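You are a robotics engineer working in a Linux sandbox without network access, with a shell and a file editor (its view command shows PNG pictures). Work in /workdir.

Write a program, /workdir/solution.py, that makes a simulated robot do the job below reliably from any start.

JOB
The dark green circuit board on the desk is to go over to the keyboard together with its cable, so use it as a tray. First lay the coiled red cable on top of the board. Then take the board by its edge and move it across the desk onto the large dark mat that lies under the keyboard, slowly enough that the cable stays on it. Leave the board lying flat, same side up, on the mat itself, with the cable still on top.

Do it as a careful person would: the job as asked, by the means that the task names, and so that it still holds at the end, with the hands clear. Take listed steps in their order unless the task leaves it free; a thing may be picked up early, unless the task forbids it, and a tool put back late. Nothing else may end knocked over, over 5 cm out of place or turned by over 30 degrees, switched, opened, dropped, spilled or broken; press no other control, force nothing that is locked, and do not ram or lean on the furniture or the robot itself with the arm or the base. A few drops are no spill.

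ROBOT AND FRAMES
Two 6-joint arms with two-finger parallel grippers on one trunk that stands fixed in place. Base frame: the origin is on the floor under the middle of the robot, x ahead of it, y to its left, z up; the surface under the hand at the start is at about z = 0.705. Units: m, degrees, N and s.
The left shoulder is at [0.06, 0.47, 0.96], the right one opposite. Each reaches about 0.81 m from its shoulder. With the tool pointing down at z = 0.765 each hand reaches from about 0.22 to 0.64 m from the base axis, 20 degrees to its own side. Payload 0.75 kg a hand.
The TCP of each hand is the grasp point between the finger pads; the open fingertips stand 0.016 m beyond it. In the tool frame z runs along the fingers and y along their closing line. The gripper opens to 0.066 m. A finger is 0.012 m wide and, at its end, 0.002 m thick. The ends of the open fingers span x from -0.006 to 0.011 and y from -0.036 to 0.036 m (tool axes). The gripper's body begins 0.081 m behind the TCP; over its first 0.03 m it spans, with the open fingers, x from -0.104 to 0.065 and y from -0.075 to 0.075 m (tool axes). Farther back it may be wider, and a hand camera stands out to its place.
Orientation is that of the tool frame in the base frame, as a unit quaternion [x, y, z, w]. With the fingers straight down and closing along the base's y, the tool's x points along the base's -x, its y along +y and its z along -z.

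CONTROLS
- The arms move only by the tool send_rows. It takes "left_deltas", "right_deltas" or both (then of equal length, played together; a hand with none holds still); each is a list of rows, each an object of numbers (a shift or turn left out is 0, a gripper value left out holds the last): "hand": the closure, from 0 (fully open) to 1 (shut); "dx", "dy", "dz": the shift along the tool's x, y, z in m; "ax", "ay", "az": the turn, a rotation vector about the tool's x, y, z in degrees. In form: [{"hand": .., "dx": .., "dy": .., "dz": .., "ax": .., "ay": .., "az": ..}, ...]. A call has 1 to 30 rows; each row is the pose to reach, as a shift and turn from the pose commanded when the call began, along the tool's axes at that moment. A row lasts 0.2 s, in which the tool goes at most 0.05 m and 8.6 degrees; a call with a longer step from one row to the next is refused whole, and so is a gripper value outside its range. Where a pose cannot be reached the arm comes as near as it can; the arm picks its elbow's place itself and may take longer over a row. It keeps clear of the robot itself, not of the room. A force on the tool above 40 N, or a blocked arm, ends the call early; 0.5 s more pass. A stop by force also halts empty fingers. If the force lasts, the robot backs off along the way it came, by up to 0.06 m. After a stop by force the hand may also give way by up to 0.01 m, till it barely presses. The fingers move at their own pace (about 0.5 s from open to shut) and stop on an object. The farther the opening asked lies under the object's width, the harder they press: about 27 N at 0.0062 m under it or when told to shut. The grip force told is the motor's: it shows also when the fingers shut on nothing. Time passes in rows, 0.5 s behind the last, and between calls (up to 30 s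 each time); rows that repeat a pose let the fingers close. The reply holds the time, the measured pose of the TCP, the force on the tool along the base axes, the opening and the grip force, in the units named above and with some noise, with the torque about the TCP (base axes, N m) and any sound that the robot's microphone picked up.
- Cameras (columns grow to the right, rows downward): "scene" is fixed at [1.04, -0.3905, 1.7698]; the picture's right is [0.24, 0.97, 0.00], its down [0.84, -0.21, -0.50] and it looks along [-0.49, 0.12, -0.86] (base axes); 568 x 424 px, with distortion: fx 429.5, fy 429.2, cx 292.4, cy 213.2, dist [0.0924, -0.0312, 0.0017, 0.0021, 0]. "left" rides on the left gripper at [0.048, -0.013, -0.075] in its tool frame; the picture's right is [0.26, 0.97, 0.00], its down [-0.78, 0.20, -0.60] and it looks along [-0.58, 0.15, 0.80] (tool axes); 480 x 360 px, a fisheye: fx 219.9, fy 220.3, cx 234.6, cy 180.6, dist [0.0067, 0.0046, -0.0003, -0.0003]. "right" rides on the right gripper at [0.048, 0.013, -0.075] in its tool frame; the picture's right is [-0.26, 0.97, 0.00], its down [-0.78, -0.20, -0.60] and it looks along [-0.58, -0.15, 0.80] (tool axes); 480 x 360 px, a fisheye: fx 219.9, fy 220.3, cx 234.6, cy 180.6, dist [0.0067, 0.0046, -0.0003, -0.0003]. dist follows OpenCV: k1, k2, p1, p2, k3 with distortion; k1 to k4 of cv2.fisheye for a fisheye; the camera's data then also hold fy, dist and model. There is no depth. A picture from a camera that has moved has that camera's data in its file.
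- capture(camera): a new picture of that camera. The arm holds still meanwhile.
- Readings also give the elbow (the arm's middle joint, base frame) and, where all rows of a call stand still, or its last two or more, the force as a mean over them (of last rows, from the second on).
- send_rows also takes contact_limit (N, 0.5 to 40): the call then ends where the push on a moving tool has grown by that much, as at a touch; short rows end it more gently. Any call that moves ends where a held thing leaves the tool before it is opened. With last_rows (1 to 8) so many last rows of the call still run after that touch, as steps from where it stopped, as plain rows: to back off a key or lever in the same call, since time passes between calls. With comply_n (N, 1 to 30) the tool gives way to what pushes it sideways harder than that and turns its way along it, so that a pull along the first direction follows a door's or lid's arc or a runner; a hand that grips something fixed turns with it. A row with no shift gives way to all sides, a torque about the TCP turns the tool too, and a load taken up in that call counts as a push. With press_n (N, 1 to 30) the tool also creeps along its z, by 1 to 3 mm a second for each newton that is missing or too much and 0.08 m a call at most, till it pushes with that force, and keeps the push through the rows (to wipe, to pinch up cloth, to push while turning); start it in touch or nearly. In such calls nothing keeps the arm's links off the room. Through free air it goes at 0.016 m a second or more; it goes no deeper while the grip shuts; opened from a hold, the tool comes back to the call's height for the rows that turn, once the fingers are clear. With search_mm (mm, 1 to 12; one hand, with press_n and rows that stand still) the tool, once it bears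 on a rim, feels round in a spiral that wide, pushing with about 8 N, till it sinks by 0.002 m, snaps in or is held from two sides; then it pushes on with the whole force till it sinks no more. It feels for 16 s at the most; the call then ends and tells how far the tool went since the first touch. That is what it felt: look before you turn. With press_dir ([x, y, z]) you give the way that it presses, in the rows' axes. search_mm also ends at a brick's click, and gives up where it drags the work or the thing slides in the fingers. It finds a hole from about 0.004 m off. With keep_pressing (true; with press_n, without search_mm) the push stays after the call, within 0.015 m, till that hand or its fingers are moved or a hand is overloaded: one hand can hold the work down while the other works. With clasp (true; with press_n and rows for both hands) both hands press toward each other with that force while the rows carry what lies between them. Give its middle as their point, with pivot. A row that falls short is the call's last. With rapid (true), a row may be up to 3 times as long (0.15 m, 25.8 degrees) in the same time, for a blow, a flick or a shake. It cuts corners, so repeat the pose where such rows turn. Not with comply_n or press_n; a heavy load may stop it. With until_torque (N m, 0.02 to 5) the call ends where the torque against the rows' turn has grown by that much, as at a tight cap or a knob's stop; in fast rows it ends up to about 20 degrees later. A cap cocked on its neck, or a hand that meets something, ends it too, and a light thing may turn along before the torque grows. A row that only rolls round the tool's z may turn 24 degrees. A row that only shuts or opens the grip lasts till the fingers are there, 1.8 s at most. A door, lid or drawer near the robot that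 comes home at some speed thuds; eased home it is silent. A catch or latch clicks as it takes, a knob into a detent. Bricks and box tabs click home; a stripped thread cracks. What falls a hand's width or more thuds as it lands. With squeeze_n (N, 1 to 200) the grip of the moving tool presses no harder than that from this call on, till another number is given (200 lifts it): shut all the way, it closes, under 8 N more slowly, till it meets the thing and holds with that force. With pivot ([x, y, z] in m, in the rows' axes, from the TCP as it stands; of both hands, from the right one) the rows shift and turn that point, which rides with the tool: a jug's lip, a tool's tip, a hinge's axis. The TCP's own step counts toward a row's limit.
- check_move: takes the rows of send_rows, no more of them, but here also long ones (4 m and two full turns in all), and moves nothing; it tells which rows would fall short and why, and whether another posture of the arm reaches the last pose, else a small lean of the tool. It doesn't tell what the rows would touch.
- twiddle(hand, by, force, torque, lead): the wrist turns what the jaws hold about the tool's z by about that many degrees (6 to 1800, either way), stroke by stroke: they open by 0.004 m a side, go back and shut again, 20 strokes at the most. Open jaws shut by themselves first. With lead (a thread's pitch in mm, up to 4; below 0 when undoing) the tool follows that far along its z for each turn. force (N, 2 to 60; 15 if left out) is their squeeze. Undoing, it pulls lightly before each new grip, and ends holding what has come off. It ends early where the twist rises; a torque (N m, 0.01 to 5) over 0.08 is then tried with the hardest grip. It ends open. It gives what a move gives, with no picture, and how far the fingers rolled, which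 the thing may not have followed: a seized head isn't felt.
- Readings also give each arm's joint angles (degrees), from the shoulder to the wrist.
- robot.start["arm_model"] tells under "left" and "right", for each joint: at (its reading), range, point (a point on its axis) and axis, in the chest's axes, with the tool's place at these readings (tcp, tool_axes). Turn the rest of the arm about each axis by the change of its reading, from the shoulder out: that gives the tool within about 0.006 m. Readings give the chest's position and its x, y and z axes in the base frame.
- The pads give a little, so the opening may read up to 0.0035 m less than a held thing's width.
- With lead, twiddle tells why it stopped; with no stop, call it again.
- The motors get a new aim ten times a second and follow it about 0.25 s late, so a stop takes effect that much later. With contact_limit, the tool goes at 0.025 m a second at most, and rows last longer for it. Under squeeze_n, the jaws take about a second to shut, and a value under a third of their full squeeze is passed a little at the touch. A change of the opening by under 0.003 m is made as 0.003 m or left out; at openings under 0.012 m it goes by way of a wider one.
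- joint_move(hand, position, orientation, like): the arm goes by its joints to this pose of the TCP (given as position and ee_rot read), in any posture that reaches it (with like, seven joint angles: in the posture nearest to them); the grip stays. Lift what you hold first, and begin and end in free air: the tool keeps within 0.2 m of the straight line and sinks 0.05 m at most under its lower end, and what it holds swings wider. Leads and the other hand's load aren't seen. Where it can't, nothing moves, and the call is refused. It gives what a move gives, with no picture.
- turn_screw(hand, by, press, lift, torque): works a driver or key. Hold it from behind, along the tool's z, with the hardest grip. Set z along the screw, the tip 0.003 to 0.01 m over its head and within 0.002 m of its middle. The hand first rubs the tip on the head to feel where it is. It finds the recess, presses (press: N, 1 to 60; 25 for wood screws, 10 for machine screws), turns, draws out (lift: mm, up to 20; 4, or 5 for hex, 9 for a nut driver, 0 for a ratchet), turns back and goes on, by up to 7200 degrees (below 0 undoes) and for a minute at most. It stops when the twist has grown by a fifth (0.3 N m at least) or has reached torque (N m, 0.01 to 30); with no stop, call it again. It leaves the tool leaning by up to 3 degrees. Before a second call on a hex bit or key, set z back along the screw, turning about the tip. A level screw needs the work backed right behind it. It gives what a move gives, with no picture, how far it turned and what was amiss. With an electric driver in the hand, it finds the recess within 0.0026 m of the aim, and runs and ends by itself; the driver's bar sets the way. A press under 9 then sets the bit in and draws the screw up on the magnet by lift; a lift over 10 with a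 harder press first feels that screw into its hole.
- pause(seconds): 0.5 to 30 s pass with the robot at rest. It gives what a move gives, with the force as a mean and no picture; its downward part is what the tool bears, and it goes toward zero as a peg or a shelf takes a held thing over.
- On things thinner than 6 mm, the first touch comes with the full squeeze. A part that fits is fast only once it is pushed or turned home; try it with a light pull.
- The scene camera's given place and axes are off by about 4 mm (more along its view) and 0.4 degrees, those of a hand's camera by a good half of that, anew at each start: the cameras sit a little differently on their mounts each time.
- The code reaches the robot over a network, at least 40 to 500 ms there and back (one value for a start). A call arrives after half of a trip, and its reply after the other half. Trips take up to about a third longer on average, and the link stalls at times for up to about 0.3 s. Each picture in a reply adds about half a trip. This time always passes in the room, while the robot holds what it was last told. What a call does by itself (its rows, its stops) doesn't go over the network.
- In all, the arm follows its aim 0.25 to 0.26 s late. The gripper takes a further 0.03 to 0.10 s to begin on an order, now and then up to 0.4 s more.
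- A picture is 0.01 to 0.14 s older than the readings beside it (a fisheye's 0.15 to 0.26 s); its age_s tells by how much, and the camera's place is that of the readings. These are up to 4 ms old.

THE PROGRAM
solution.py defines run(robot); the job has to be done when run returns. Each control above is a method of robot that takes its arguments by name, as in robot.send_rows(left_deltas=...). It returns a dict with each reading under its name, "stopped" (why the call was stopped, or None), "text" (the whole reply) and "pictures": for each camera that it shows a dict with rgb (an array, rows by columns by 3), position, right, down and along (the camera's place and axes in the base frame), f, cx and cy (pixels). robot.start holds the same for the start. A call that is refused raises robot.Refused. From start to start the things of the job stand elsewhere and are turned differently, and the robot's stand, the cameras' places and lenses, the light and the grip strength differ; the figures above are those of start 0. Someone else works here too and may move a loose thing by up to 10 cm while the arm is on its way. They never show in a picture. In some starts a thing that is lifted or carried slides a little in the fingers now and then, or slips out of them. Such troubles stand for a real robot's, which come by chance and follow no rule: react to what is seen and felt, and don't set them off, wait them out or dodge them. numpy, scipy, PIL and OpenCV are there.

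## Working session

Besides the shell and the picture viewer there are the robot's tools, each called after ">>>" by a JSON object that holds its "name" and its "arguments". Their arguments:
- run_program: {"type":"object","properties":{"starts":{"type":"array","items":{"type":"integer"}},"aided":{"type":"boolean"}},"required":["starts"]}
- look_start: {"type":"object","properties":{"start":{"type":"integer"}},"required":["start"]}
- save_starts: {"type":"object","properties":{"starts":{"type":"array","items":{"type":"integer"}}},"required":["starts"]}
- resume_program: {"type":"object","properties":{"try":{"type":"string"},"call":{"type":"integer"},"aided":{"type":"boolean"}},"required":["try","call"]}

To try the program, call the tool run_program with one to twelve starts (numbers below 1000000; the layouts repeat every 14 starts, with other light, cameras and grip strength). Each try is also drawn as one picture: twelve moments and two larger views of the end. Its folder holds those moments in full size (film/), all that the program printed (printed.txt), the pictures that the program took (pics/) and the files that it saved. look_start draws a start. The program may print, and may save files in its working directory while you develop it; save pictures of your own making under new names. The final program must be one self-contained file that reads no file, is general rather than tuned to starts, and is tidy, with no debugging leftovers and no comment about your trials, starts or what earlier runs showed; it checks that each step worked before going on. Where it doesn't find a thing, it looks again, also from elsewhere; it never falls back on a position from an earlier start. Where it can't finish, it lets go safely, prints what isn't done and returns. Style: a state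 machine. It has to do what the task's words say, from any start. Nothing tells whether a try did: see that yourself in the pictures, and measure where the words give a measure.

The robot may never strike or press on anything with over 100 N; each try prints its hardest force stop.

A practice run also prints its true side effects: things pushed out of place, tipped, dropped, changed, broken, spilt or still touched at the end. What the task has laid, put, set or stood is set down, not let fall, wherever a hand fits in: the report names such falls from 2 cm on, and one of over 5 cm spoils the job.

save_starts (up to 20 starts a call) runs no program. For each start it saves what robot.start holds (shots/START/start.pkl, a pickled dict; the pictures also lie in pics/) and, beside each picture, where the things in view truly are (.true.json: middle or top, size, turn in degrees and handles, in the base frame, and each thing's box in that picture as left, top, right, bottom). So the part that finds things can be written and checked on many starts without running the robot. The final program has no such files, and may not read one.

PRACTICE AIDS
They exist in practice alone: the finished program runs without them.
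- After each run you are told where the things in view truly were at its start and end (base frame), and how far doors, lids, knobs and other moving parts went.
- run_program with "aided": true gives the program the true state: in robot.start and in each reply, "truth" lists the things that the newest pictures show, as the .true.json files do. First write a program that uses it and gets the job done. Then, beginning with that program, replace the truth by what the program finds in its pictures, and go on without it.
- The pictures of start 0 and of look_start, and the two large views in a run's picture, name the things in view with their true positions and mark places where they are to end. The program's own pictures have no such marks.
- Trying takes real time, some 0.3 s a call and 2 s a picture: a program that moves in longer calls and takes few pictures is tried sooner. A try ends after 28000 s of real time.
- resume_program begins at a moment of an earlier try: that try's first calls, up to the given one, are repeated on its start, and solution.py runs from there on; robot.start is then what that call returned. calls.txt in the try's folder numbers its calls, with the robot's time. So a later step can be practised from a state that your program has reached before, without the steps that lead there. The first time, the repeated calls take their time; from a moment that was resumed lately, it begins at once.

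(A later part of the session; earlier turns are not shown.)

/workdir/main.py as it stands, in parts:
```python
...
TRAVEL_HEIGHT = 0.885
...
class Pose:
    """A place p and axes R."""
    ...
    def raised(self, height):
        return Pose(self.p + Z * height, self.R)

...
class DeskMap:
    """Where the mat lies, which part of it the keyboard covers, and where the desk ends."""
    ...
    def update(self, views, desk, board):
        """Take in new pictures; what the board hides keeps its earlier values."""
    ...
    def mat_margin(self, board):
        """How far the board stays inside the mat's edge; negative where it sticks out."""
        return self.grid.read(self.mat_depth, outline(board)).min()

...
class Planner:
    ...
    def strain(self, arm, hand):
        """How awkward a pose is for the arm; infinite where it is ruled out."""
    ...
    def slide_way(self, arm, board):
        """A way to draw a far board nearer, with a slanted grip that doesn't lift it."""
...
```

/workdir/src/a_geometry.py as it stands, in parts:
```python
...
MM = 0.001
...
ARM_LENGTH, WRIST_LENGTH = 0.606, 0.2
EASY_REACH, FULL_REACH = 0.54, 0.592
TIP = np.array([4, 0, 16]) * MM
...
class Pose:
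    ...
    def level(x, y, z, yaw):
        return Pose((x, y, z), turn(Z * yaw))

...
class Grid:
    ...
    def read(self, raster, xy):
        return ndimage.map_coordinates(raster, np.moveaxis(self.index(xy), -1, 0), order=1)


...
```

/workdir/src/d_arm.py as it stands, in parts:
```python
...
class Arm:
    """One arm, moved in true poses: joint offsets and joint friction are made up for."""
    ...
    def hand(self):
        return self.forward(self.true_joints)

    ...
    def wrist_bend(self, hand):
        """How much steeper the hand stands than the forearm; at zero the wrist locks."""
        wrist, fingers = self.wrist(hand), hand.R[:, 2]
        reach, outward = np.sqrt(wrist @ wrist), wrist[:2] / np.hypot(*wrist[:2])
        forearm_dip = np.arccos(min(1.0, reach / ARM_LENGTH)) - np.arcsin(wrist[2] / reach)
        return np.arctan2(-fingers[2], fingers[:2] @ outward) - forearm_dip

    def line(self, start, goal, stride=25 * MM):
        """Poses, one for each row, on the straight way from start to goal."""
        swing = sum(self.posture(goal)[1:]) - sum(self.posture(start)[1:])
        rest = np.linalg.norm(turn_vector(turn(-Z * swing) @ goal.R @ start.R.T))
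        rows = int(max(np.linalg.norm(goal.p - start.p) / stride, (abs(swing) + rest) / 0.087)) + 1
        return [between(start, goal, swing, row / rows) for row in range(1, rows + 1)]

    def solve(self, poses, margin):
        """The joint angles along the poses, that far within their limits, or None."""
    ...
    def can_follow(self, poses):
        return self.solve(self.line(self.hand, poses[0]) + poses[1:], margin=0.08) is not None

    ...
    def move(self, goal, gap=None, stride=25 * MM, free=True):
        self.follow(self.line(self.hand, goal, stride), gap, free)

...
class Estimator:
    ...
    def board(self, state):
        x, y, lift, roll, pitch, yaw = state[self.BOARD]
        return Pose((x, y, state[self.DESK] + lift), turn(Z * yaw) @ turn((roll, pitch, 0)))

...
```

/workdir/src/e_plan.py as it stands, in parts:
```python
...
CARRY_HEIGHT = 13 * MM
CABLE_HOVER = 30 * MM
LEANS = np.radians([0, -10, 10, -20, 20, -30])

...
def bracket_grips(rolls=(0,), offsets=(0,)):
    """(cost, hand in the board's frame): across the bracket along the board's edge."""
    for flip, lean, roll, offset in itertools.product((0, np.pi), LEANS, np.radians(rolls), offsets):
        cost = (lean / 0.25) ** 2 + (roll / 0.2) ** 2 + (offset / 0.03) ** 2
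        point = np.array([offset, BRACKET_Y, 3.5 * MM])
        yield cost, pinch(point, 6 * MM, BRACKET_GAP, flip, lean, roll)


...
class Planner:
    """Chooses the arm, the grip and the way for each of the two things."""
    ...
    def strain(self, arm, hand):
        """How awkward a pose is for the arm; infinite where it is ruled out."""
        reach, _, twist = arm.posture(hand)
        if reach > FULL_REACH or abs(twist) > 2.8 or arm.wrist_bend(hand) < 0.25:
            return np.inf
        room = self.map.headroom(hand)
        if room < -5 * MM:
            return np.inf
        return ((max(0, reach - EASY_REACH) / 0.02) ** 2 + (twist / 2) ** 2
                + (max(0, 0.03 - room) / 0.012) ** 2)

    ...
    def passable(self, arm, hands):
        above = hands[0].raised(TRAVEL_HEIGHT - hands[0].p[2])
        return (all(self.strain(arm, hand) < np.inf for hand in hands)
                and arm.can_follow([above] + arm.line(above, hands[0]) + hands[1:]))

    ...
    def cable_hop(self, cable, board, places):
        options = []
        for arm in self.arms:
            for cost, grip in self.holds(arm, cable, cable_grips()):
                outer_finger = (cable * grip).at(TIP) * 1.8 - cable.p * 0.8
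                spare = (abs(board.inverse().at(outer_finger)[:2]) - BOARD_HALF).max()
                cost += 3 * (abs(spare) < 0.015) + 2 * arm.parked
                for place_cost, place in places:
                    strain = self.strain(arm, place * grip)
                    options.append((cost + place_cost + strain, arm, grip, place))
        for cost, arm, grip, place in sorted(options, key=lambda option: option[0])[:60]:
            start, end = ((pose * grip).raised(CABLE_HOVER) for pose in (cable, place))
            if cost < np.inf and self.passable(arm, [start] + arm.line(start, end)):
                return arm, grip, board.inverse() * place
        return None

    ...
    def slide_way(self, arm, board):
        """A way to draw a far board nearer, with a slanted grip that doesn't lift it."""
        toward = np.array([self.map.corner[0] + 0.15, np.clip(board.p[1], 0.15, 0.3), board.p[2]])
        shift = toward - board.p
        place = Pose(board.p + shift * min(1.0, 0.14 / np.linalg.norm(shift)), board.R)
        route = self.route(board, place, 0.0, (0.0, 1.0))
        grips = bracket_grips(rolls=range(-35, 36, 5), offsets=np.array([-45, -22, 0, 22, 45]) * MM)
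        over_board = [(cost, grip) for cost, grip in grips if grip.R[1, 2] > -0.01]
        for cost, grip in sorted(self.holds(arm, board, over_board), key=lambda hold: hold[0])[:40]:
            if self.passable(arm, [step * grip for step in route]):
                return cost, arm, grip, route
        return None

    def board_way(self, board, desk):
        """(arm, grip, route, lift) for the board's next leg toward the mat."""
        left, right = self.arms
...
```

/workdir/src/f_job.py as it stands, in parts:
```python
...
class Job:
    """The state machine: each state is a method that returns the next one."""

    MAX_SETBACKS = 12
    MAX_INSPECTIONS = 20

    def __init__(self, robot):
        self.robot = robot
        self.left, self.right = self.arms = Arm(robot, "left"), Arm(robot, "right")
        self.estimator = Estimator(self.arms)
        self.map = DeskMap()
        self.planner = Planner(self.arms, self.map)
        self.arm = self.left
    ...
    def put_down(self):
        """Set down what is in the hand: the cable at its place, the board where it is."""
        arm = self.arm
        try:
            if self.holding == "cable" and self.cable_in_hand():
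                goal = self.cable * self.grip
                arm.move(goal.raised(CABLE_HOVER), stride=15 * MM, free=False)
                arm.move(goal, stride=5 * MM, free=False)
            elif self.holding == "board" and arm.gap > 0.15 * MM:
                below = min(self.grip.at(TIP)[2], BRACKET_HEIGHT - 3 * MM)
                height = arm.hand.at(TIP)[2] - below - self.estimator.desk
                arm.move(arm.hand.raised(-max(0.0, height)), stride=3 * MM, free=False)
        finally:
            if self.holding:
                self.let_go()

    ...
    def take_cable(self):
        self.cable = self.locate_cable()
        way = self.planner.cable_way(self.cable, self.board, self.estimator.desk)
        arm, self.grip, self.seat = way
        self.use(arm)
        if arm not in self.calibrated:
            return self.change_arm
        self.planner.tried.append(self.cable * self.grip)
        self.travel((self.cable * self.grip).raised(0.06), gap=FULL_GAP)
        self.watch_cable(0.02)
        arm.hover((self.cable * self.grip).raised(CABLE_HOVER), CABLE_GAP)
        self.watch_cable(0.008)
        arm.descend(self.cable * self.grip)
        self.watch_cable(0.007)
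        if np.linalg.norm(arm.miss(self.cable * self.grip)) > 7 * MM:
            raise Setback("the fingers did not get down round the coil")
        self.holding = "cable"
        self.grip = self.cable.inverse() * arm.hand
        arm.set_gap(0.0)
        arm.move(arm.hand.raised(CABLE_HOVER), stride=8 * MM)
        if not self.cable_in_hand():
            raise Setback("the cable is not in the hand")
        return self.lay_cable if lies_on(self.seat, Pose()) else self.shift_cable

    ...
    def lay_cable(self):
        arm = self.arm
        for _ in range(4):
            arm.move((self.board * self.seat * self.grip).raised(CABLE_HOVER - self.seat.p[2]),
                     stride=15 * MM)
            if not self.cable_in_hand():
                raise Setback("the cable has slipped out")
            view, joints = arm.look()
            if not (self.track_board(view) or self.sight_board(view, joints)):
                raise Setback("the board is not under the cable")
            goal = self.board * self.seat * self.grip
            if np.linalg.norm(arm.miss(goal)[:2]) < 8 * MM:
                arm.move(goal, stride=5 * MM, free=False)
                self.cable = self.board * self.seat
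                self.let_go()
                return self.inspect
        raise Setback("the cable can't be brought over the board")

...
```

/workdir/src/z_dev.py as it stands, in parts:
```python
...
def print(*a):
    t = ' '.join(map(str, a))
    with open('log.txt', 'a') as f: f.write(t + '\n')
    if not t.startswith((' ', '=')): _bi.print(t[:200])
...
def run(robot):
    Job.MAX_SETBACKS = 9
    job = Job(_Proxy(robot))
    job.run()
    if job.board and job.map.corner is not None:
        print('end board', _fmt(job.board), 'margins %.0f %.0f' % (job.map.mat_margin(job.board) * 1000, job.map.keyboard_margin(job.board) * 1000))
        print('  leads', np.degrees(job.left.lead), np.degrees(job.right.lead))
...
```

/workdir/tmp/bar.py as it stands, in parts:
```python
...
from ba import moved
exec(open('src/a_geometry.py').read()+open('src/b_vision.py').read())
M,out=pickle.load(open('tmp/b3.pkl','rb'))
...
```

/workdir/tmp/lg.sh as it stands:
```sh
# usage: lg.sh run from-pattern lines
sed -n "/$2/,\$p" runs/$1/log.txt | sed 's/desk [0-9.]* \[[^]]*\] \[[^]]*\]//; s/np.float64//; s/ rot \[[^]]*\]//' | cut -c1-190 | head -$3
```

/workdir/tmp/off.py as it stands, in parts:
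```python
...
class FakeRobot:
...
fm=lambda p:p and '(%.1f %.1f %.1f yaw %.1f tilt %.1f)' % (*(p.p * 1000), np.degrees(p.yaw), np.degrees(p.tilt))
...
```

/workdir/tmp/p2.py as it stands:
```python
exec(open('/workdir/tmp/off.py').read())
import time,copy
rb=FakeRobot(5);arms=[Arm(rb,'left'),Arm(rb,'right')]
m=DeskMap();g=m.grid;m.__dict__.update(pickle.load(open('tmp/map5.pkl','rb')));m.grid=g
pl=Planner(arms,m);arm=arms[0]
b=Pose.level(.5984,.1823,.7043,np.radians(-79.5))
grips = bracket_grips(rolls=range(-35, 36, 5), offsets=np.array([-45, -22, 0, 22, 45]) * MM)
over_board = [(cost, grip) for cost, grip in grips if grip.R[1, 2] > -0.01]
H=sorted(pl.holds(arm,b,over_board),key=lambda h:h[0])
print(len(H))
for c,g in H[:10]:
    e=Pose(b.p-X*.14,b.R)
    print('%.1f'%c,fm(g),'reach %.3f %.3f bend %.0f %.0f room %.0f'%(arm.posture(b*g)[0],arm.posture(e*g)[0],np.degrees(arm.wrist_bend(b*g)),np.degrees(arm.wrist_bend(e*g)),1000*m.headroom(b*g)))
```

```bash
cd /workdir && cat >> tmp/p2.py <<'EOF'
print(pl.slide_way(arm,b))
toward = np.array([m.corner[0] + 0.15, np.clip(b.p[1], 0.15, 0.3), b.p[2]]);shift=toward-b.p
place = Pose(b.p + shift * min(1.0, 0.14 / np.linalg.norm(shift)), b.R)
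route = pl.route(b, place, 0.0, (0.0, 1.0))
for c,g in H[:40]:
    hands=[s*g for s in route]
    above = hands[0].raised(TRAVEL_HEIGHT - hands[0].p[2])
    P=arm.line(arm.hand,above)+arm.line(above,hands[0])+hands[1:]
    p=arm.solve(P,0.08);p2=arm.solve(P,-1)
    print('%.1f'%c,all(pl.strain(arm,h)<np.inf for h in hands),p is not None,p2 is not None and (np.degrees(np.max(p2,0)),np.degrees(np.min(p2,0))))
EOF
python3 tmp/p2.py | tail -41; sh tmp/lg.sh 015_start19 '== take_board' 8;  grep map runs/015_start19/log.txt
```

```text
None
8.5 False False (array([45.36, 65.46, 96.65, 12.45, 83.54, 41.76]), array([ 20.71,  30.85,  45.62,  -9.93,  12.02, -61.52]))
8.7 False True (array([ 45.29,  62.52, 100.37,  20.97,  83.4 ,  41.69]), array([ 18.69,  30.65,  52.29,  -9.85,  10.42, -71.  ]))
9.2 False True (array([45.26, 63.23, 98.3 , -1.22, 84.9 , 41.56]), array([ 22.62,  31.08,  50.23, -33.86,  15.98, -51.96]))
9.2 True False (array([45.22, 65.65, 96.91, 25.03, 83.18, 41.55]), array([ 17.67,  30.54,  43.2 ,  -7.16,  17.97, -76.05]))
9.4 True False (array([45.33, 66.7 , 94.07, -1.22, 85.52, 41.63]), array([ 24.54,  31.29,  42.26, -31.85,  18.77, -50.28]))
9.5 True False (array([45.18, 66.08, 95.1 , -1.04, 84.34, 41.45]), array([ 21.59,  30.97,  40.9 , -14.55,  20.31, -55.42]))
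9.5 False True (array([45.48, 62.95, 99.62,  4.1 , 83.76, 42.08]), array([ 21.82,  30.91,  53.67, -16.39,   5.76, -56.23]))
9.7 True False (array([45.29, 69.23, 93.2 , 20.13, 83.32, 41.62]), array([ 19.66,  30.74,  34.47,  -7.22,  19.28, -68.97]))
10.2 False False (array([45.43, 69.03, 92.77,  7.83, 83.68, 41.82]), array([ 22.56,  31.05,  37.26, -10.  ,  13.95, -57.62]))
10.2 True False (array([ 44.76,  65.57,  95.53,   7.67,  82.98, 163.25]), array([ 23.88,  30.27,  45.29, -32.71,  17.57,  48.29]))
10.2 False False (array([45.44, 66.22, 97.82, 63.27, 82.76, 42.04]), array([  16.84,   30.39,   47.52,   -7.65,   17.34, -111.38]))
10.3 False True (array([45.44, 64.39, 96.81, -1.33, 86.17, 41.94]), array([ 25.61,  31.33,  50.71, -54.75,  17.09, -45.54]))
10.4 False True (array([ 45.41,  60.33, 103.37,   7.11,  83.62,  42.02]), array([ 19.78,  30.71,  59.45, -13.03,   3.33, -60.54]))
10.4 True False (array([45.25, 70.37, 90.87, -1.04, 84.85, 41.51]), array([ 23.49,  31.17,  29.74, -15.07,  22.97, -53.67]))
10.5 False False (array([45.54, 65.97, 95.72,  1.92, 83.99, 42.14]), array([ 23.7 ,  31.1 ,  46.94, -19.53,   8.32, -52.68]))
10.5 True False (array([ 44.75,  68.88,  92.35,   7.08,  83.17, 144.71]), array([ 22.85,  30.41,  34.32, -14.89,  21.8 ,  48.42]))
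10.8 False True (array([ 45.37,  61.34, 101.04,  -1.33,  85.53,  41.87]), array([ 23.67,  31.13,  56.62, -61.33,  14.64, -47.07]))
11.2 False True (array([ 45.54,  63.3 , 101.15,  83.34,  82.99,  42.35]), array([  17.92,   30.46,   55.57,  -10.01,   11.33, -130.13]))
11.2 True False (array([45.05, 70.47, 91.47,  0.64, 83.85, 41.09]), array([ 20.61,  30.91,  26.15,  -7.48,  26.2 , -57.88]))
11.4 True False (array([45.15, 70.31, 92.99, 26.28, 82.95, 41.42]), array([ 16.73,  30.43,  29.7 ,  -4.96,  25.58, -78.07]))
11.5 True False (array([45.37, 70.49, 94.01, 53.52, 82.56, 41.89]), array([  15.86,   30.29,   36.58,   -5.67,   24.25, -102.7 ]))
11.5 False True (array([ 45.37,  63.65, 101.04,  68.56,  82.63,  41.97]), array([  14.74,   30.2 ,   53.2 ,   -7.56,   18.  , -119.14]))
11.6 False False (array([45.51, 69.31, 94.42, 57.22, 82.89, 42.1 ]), array([  18.78,   30.58,   40.62,   -7.73,   17.02, -103.12]))
11.6 True False (array([45.26, 65.56, 95.17, -1.03, 89.4 , 41.6 ]), array([ 26.31,  31.44,  46.16, -51.58,  26.78, -45.93]))
11.6 True False (array([45.39, 71.1 , 89.68, -1.21, 86.26, 41.69]), array([ 26.29,  31.49,  31.42, -30.08,  21.56, -49.13]))
11.8 True False (array([45.14, 68.37, 92.15, -0.9 , 88.79, 41.29]), array([ 25.35,  31.4 ,  37.49, -37.1 ,  28.83, -50.63]))
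11.9 False False (array([45.5 , 68.01, 92.42, -1.33, 87.  , 42.  ]), array([ 27.38,  31.52,  42.59, -49.62,  19.63, -44.51]))
11.9 False False (array([45.6 , 65.91, 97.72, 73.44, 83.12, 42.41]), array([  19.89,   30.64,   49.87,  -10.1 ,   10.34, -118.1 ]))
11.9 False True (array([ 44.69,  64.76,  97.83,  15.83,  83.59, 121.24]), array([20.05, 30.58, 48.02,  1.12, 11.1 , 48.27]))
12.0 True False (array([ 44.76,  66.88,  93.74,   3.44,  82.44, 164.35]), array([ 24.7 ,  29.93,  41.12, -37.88,  27.74,  48.38]))
12.1 True False (array([ 44.81,  69.5 ,  91.27,   7.45,  83.08, 162.89]), array([ 25.67,  30.42,  35.98, -30.84,  20.32,  48.34]))
12.2 True False (array([ 44.77,  64.32,  96.76,   4.18,  82.27, 180.04]), array([ 25.66,  29.81,  50.31, -53.03,  25.76,  48.23]))
12.2 False True (array([ 45.48,  61.03, 104.41,  90.63,  82.86,  42.29]), array([  15.79,   30.27,   60.55,   -9.93,   12.72, -139.83]))
12.3 False False (array([ 44.68,  68.28,  94.38,  22.3 ,  84.13, 119.51]), array([19.01, 30.72, 37.75,  1.03, 18.49, 48.38]))
12.4 False False (array([ 44.77,  63.44,  98.26,   8.38,  82.8 , 188.79]), array([ 24.95,  30.14,  53.22, -57.39,  16.04,  48.16]))
12.5 True False (array([45.32, 69.79, 90.44, -1.02, 90.92, 41.66]), array([ 28.13,  31.64,  37.83, -47.83,  29.53, -45.87]))
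12.5 True False (array([ 44.83,  68.15,  92.16,   4.06,  82.37, 177.4 ]), array([ 27.5 ,  29.97,  41.65, -49.09,  28.45,  48.29]))
12.7 False True (array([ 45.55,  61.3 , 102.13,  -1.61,  84.1 ,  49.14]), array([ 22.99,  31.01,  60.07, -94.63,   5.67, -49.57]))
12.9 False False (array([45.31, 67.3 , 97.22, 56.91, 82.43, 41.83]), array([  13.8 ,   30.1 ,   43.91,   -5.62,   24.55, -108.6 ]))
13.1 False False (array([ 44.75,  68.04,  94.06,  13.36,  83.76, 124.5 ]), array([21.93, 30.73, 40.49,  1.12, 12.89, 48.32]))
== take_board call 35 t 72
take_board: no arm reaches the board's bracket
== recover call 35 t 72
== inspect call 35 t 72
   37 board [29, 0.3] True True (598.6 182.0 704.3 yaw -79.5 tilt 0.0)  
   37 cable (608.3 183.2 708.3 yaw -177.3 tilt 0.0) rel (0.6 9.7 4.0 yaw -97.8 tilt 0.0)
== take_board call 37 t 77
take_board: no arm reaches the board's bracket
  map True [310. -84.]
```

```bash
cd /workdir && cat > tmp/dist.py <<'EOF'
import glob,re,numpy as np,sys
for f in sorted(glob.glob('runs/*/log.txt')):
    B=[];C=[];held=False
    for l in open(f):
        if l.startswith('== move_board'): break
        m=re.match(r'\s+\d+ board .*True True \((\S+) (\S+)',l)
        if m: B.append([float(m[1]),float(m[2])])
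        if 'gap 0.0 ->' in l: held=True
        m=re.match(r'\s+\d+ cable \((\S+) (\S+)',l)
        if m and not held: C.append([float(m[1]),float(m[2])])
    if len(B)>3:
        B=np.array(B[2:]);C=np.array(C or [[0,0]])
        print(f[5:-8],'board %.0f cable %.0f'%(np.linalg.norm(B-B[0],axis=1).max(),np.linalg.norm(C-C[0],axis=1).max()),end=' | ')
EOF
python3 tmp/dist.py
```

```text
006_start11 board 1 cable 52 | 006_start3 board 1 cable 2 | 006_start5 board 4 cable 2 | 006_start6 board 1 cable 1 | 008_start1 board 3 cable 2 | 008_start2 board 1 cable 1 | 008_start5 board 3 cable 56 | 009_start4 board 1 cable 91 | 009_start5 board 4 cable 1 | 010_start5 board 3 cable 2 | 010_start7 board 1 cable 1 | 011_start5 board 4 cable 91 | 011_start8 board 1 cable 100 | 012_start10 board 1 cable 3 | 012_start8 board 1 cable 2 | 012_start9 board 1 cable 2 | 013_start12 board 2 cable 90 | 013_start13 board 0 cable 65 | 013_start17 board 51 cable 2 | 013_start19 board 2 cable 86 | 014_start19 board 1 cable 5 | 014_start6 board 2 cable 73 | 015_start14 board 1 cable 1 | 015_start15 board 6 cable 2 | 015_start16 board 1 cable 1 | 015_start18 board 1 cable 2 | 015_start19 board 1 cable 3 | 015_start20 board 1 cable 1 | 
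```

```bash
cd /workdir && sh tmp/lg.sh 013_start17 '== survey' 75 | grep -v " l to\| r to"
```

```text
== survey call 0 t 0
== inspect call 0 t 0
    3 board [36, 0.3] True True (463.2 354.5 704.7 yaw 79.8 tilt 0.0)   T:c 381,166,712 y11 t0 s 478,342,714 y77 t0
    3 cable None None
    5 board [38, 0.2] True True (465.8 356.0 704.9 yaw 80.6 tilt 0.0)   T:c 381,166,712 y11 t0 s 478,342,714 y77 t0
    7 board [37, 0.4] True True (465.2 355.6 705.0 yaw 77.4 tilt 0.0)   T:c 381,166,712 y11 t0 s 478,342,714 y77 t0
    9 board [37, 0.3] True True (465.7 355.7 704.9 yaw 77.4 tilt 0.0)   T:c 381,166,712 y11 t0 s 478,342,714 y77 t0
  map True [252.  72.]
== take_cable call 15 t 36
   17 cable (355.5 173.8 704.9 yaw 11.8 tilt 0.0) rel (-201.5 68.0 -0.0 yaw -65.7 tilt 0.0)
  cable way left grip (15.7 24.1 18.0 yaw -25.0 tilt 0.0) seat (0.0 10.0 5.0 yaw -90.0 tilt 0.0) reach 0.409 0.428
   19 cable (354.2 172.7 704.9 yaw 12.7 tilt 0.0) rel (-202.8 69.1 -0.0 yaw -64.8 tilt 0.0)
   21 cable (354.2 172.4 704.9 yaw 24.7 tilt 0.0) rel (-203.2 69.0 -0.0 yaw -52.8 tilt 0.0)
   24 cable (353.4 172.6 704.9 yaw 24.3 tilt 0.0) rel (-203.1 69.9 -0.0 yaw -53.1 tilt 0.0)
   25 gap 0.0 -> 9.7 force 32.5 hand (366.2 198.0 723.0 yaw -12.7 tilt 0.4)
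== lay_cable call 26 t 51
   28 watch False [37, 0.3] (465.7 355.7 704.9 yaw 77.4 tilt 0.0)
   28 board [13, 0.5] True True (488.5 366.9 705.3 yaw 87.0 tilt 0.0)   T:c 487,340,729 y-1 t16 s 501,353,714 y86 t0
   30 watch False [13, 0.5] (488.5 366.9 705.3 yaw 87.0 tilt 0.0)
   30 board [10, 0.6] True True (509.1 374.0 705.4 yaw 92.9 tilt 0.0)   T:c 510,351,727 y8 t16 s 522,360,714 y92 t0
   32 watch True [17, 2.5] (508.6 374.0 705.4 yaw 93.0 tilt 0.0)
   34 gap 28.0 -> 28.1 force 0.0 hand (518.4 396.5 730.5 yaw -21.4 tilt 0.8)
== inspect call 35 t 67
   38 board [28, 0.4] True True (512.5 374.3 708.2 yaw 92.9 tilt 0.0)   T:c 536,360,717 y14 t4 s 524,359,714 y92 t0
   38 cable (506.9 370.7 712.2 yaw 15.8 tilt 0.0) rel (-3.4 5.8 4.0 yaw -77.1 tilt 0.0)
== take_board call 38 t 72
  way left grip (-2.2 82.2 21.0 yaw 180.0 tilt 10.0) to (452.0 -18.0 710.2 yaw 90.0 tilt 0.0) rows 42 lift 0.013000000000000001 reach 0.377 0.552 margins 26 30 room 68
   40 board [24, 0.4] True True (512.1 372.5 707.9 yaw 93.7 tilt 0.0)   T:c 536,360,717 y14 t4 s 524,359,714 y92 t0
   42 watch True [34, 1.0] (512.8 372.2 707.9 yaw 93.7 tilt 0.0)
   44 watch True [29, 0.8] (513.3 372.0 707.9 yaw 93.8 tilt 0.0)
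   45 gap 0.0 -> 0.4 force 32.9 hand (432.6 363.6 729.4 yaw -86.3 tilt 10.1)
   46 inhand True [34, 0.4] tip [-1.9 80.9  5.3] board (513.2 372.3 707.9 yaw 94.1 tilt 0.2)  T:c 536,360,717 y14 t4 s 524,359,714 y93 t0
== move_board call 46 t 85
   48 inhand True [33, 1.0] tip [-1.8 81.7  6.5] board (512.4 374.4 719.0 yaw 92.8 tilt 0.5)  T:c 535,361,728 y13 t3 s 523,361,725 y91 t1
   50 inhand True [32, 1.0] tip [-1.3 81.2  6.5] board (495.6 269.5 720.0 yaw 93.1 tilt 0.4)  T:c 516,258,729 y13 t4 s 504,257,726 y91 t1
   52 inhand True [30, 0.9] tip [-1.4 81.2  6.7] board (482.2 176.6 719.7 yaw 91.3 tilt 0.1)  T:c 501,165,728 y11 t3 s 489,165,725 y90 t1
   54 inhand True [34, 1.0] tip [-1.4 81.4  6.5] board (467.2 81.2 718.7 yaw 90.1 tilt 0.5)  T:c 483,69,726 y10 t4 s 471,70,723 y88 t1
   56 inhand True [35, 0.9] tip [-0.9 81.6  6.5] board (450.2 -18.1 720.9 yaw 89.8 tilt 0.4)  T:c 464,-29,727 y10 t4 s 452,-29,724 y88 t1
   58 inhand True [36, 1.0] tip [-1.7 81.8  6.3] board (455.8 -17.3 712.4 yaw 89.4 tilt 0.7)  T:c 469,-29,719 y9 t4 s 457,-28,716 y88 t0
   59 gap 14.0 -> 14.4 force 0.1 hand (375.1 -20.2 734.3 yaw -90.9 tilt 9.9)
== inspect call 60 t 108
   63 board [30, 0.4] True True (455.1 -17.0 710.1 yaw 89.2 tilt 0.1)   T:c 469,-29,718 y9 t4 s 457,-28,716 y88 t0
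   63 cable (448.9 -20.6 714.1 yaw 12.6 tilt 0.0) rel (-3.7 6.2 4.0 yaw -76.6 tilt 0.1)
== finish call 63 t 114
Done: the board lies on the mat with the cable on top.
end board (455.1 -17.0 710.1 yaw 89.2 tilt 0.1) margins 24 32
  leads [[-0.4 -1.6 -0.2  0.6 -0.  -0.6]
 [ 0.2 -0.1  0.5  0.2 -0.   0.1]] [[ 0.2 -0.7 -0.3 -0.1 -0.2  0.1]
 [ 0.1  0.5 -0.1 -0.5  0.5  0.2]]
```

```bash
cd /workdir && cat > tmp/sub.py <<'EOF'
def sub(f,a,b,n=1):
    f='/workdir/src/'+f
    s=open(f).read(); assert s.count(a)==n,(f,a,s.count(a)); open(f,'w').write(s.replace(a,b))
EOF
python3 - <<'EOF'
exec(open('/workdir/tmp/sub.py').read())
sub('e_plan.py','arm.wrist_bend(hand) < 0.25','arm.wrist_bend(hand) < 0.17')
sub('d_arm.py','margin=0.08','margin=0.06')
sub('a_geometry.py','0.54, 0.592','0.54, 0.58')
sub('e_plan.py','''        shift = toward - board.p
        place = Pose(board.p + shift * min(1.0, 0.14 / np.linalg.norm(shift)), board.R)
        route = self.route(board, place, 0.0, (0.0, 1.0))
        grips = bracket_grips(rolls=range(-35, 36, 5), offsets=np.array([-45, -22, 0, 22, 45]) * MM)
        over_board = [(cost, grip) for cost, grip in grips if grip.R[1, 2] > -0.01]
        for cost, grip in sorted(self.holds(arm, board, over_board), key=lambda hold: hold[0])[:40]:
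            if self.passable(arm, [step * grip for step in route]):
                return cost, arm, grip, route
        return None
''','''        shift = toward - board.p
        grips = bracket_grips(rolls=range(-35, 36, 5), offsets=np.array([-45, -22, 0, 22, 45]) * MM)
        over_board = [(cost, grip) for cost, grip in grips if grip.R[1, 2] > -0.01]
        holds = sorted(self.holds(arm, board, over_board), key=lambda hold: hold[0])
        for length in (0.135, 0.09, 0.05):
            place = Pose(board.p + shift * min(1.0, length / np.linalg.norm(shift)), board.R)
            route = self.route(board, place, 0.0, (0.0, 1.0))
            for cost, grip in holds[:20]:
                if self.passable(arm, [step * grip for step in route]):
                    return cost, arm, grip, route
        return None
''')
sub('e_plan.py','''CABLE_HOVER = 30 * MM
''','''CABLE_HOVER, CABLE_CARRY = 30 * MM, 40 * MM
''')
sub('e_plan.py','''(pose * grip).raised(CABLE_HOVER) for''','''(pose * grip).raised(CABLE_CARRY) for''')
sub('f_job.py','''arm.move(goal.raised(CABLE_HOVER), stride=15 * MM, free=False)''','''arm.move(goal.raised(CABLE_CARRY), stride=15 * MM, free=False)''')
sub('f_job.py','''        arm.move(arm.hand.raised(CABLE_HOVER), stride=8 * MM)
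        if not self.cable_in''','''        arm.move(arm.hand.raised(CABLE_CARRY), stride=8 * MM)
        if not self.cable_in''')
sub('f_job.py','''.raised(CABLE_HOVER - self.seat.p[2]),''','''.raised(CABLE_CARRY - self.seat.p[2]),''')
sub('f_job.py','''MAX_SETBACKS = 12
    MAX_INSPECTIONS = 20''','''MAX_SETBACKS = 16
    MAX_INSPECTIONS = 28''')
EOF
sed -i 's/Job.MAX_SETBACKS = 9/pass/' src/z_dev.py; cp src/z_dev.py tmp/z_dev_base.py; sh build.sh
cat > tmp/p3.py <<'EOF'
# offline: simulate the board legs for many board poses
exec(open('/workdir/tmp/off.py').read())
import time,copy
rb=FakeRobot(5);arms=[Arm(rb,'left'),Arm(rb,'right')]
m=DeskMap();g=m.grid;m.__dict__.update(pickle.load(open('tmp/map5.pkl','rb')));m.grid=g
pl=Planner(arms,m)
rng=np.random.default_rng(1)
for k in range(int(sys.argv[1])):
    b=Pose.level(.598+rng.normal(0,.012),.182+rng.normal(0,.012),.705,np.radians(-79.5+rng.normal(0,5)))
    out=[fm(b)];t=time.time()
    for leg in range(5):
        try: arm,g,route,lift=pl.board_way(b,.705)
        except Setback as e: out.append(str(e));break
        b=route[-1];out.append('%s tilt %.0f lift %.0f %s'%(arm.name[0],np.degrees(g.tilt),lift*1000,fm(b)[:-10]))
        if m.mat_margin(b)>0.005: out.append('OK');break
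    print(' | '.join(out),'%.0fs'%(time.time()-t))
EOF
python3 tmp/p3.py 14
```

```text
(602.1 191.9 705.0 yaw -77.8 tilt 0.0) | l tilt 28 lift 0 (467.1 191.9 705.0 yaw -77.8 | l tilt 10 lift 13 (388.0 -75.0 706.0 yaw -0.0 | r tilt 10 lift 13 (548.0 -174.0 707.0 yaw 90.0 | OK 3s
(582.4 192.9 705.0 yaw -77.3 tilt 0.0) | l tilt 25 lift 0 (458.0 192.9 705.0 yaw -77.3 | l tilt 0 lift 13 (438.0 -25.0 706.0 yaw 60.0 | r tilt 10 lift 13 (548.0 -174.0 707.0 yaw 90.0 | OK 3s
(591.6 189.0 705.0 yaw -77.7 tilt 0.0) | l tilt 28 lift 0 (458.0 189.0 705.0 yaw -77.7 | l tilt 0 lift 13 (438.0 -25.0 706.0 yaw 60.0 | r tilt 10 lift 13 (548.0 -174.0 707.0 yaw 90.0 | OK 3s
(601.5 182.3 705.0 yaw -76.8 tilt 0.0) | l tilt 28 lift 0 (466.5 182.3 705.0 yaw -76.8 | l tilt 10 lift 13 (388.0 -75.0 706.0 yaw -0.0 | r tilt 10 lift 13 (548.0 -174.0 707.0 yaw 90.0 | OK 3s
(589.2 180.0 705.0 yaw -81.9 tilt 0.0) | l tilt 28 lift 0 (458.0 180.0 705.0 yaw -81.9 | l tilt 0 lift 13 (413.0 0.0 706.0 yaw 90.0 | r tilt 0 lift 13 (548.0 -174.0 707.0 yaw 90.0 | OK 3s
(605.2 182.5 705.0 yaw -81.0 tilt 0.0) | l tilt 28 lift 0 (470.2 182.5 705.0 yaw -81.0 | l tilt 10 lift 13 (438.0 25.0 706.0 yaw 60.0 | r tilt 20 lift 13 (548.0 -174.0 707.0 yaw 90.0 | OK 3s
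(588.6 178.9 705.0 yaw -79.5 tilt 0.0) | l tilt 28 lift 0 (458.0 178.9 705.0 yaw -79.5 | l tilt 10 lift 13 (388.0 -75.0 706.0 yaw -0.0 | r tilt 10 lift 13 (548.0 -174.0 707.0 yaw 90.0 | OK 3s
(594.7 197.5 705.0 yaw -74.5 tilt 0.0) | l tilt 28 lift 0 (459.7 197.5 705.0 yaw -74.5 | l tilt 0 lift 13 (413.0 0.0 706.0 yaw 90.0 | r tilt 0 lift 13 (548.0 -174.0 707.0 yaw 90.0 | OK 3s
(565.5 159.3 705.0 yaw -80.4 tilt 0.0) | l tilt 25 lift 0 (458.0 159.3 705.0 yaw -80.4 | l tilt 10 lift 13 (388.0 -75.0 706.0 yaw -0.0 | r tilt 10 lift 13 (548.0 -174.0 707.0 yaw 90.0 | OK 3s
(592.9 184.6 705.0 yaw -78.4 tilt 0.0) | l tilt 28 lift 0 (458.0 184.6 705.0 yaw -78.4 | l tilt 0 lift 13 (438.0 25.0 706.0 yaw 90.0 | r tilt 10 lift 13 (548.0 -174.0 707.0 yaw 90.0 | OK 3s
(623.4 168.7 705.0 yaw -81.4 tilt 0.0) | l tilt 36 lift 0 (573.4 168.7 705.0 yaw -81.4 | l tilt 28 lift 0 (458.0 168.7 705.0 yaw -81.4 | l tilt 10 lift 13 (413.0 25.0 706.0 yaw 90.0 | r tilt 10 lift 13 (548.0 -174.0 707.0 yaw 90.0 | OK 5s
(622.5 189.8 705.0 yaw -76.2 tilt 0.0) | l tilt 28 lift 0 (487.5 189.8 705.0 yaw -76.2 | l tilt 10 lift 13 (388.0 -75.0 706.0 yaw -0.0 | r tilt 10 lift 13 (548.0 -174.0 707.0 yaw 90.0 | OK 3s
(591.8 162.2 705.0 yaw -78.7 tilt 0.0) | l tilt 28 lift 0 (458.0 162.2 705.0 yaw -78.7 | l tilt 0 lift 13 (413.0 0.0 706.0 yaw 90.0 | r tilt 0 lift 13 (548.0 -174.0 707.0 yaw 90.0 | OK 3s
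(599.3 167.3 705.0 yaw -82.9 tilt 0.0) | l tilt 28 lift 0 (464.3 167.3 705.0 yaw -82.9 | l tilt 10 lift 13 (388.0 -75.0 706.0 yaw -0.0 | r tilt 10 lift 13 (548.0 -174.0 707.0 yaw 90.0 | OK 3s
```

```bash
cd /workdir && awk 'length>100{print FILENAME":"FNR": "length}' src/[a-f]_*.py; python3 -m pyflakes main.py 2>&1 | head; python3 - <<'EOF'
import re,ast
s=open('/workdir/main.py').read()
t=ast.parse(s)
names=set()
for n in ast.walk(t):
    if isinstance(n,(ast.FunctionDef,ast.ClassDef)): names.add(n.name)
    if isinstance(n,ast.Name) and n.id.isupper(): names.add(n.id)
    if isinstance(n,ast.Attribute) and isinstance(n.ctx,ast.Store): names.add(n.attr)
for n in sorted(names):
    if len(re.findall(r'\b'+n+r'\b',s))<2: print('unused',n)
EOF
```

```text
src/b_vision.py:70: 103
src/b_vision.py:222: 102
src/d_arm.py:154: 102
src/d_arm.py:258: 101
src/e_plan.py:33: 101
src/e_plan.py:127: 102
src/f_job.py:182: 101
src/f_job.py:342: 103
python3.13: No module named pyflakes
unused __mul__
```

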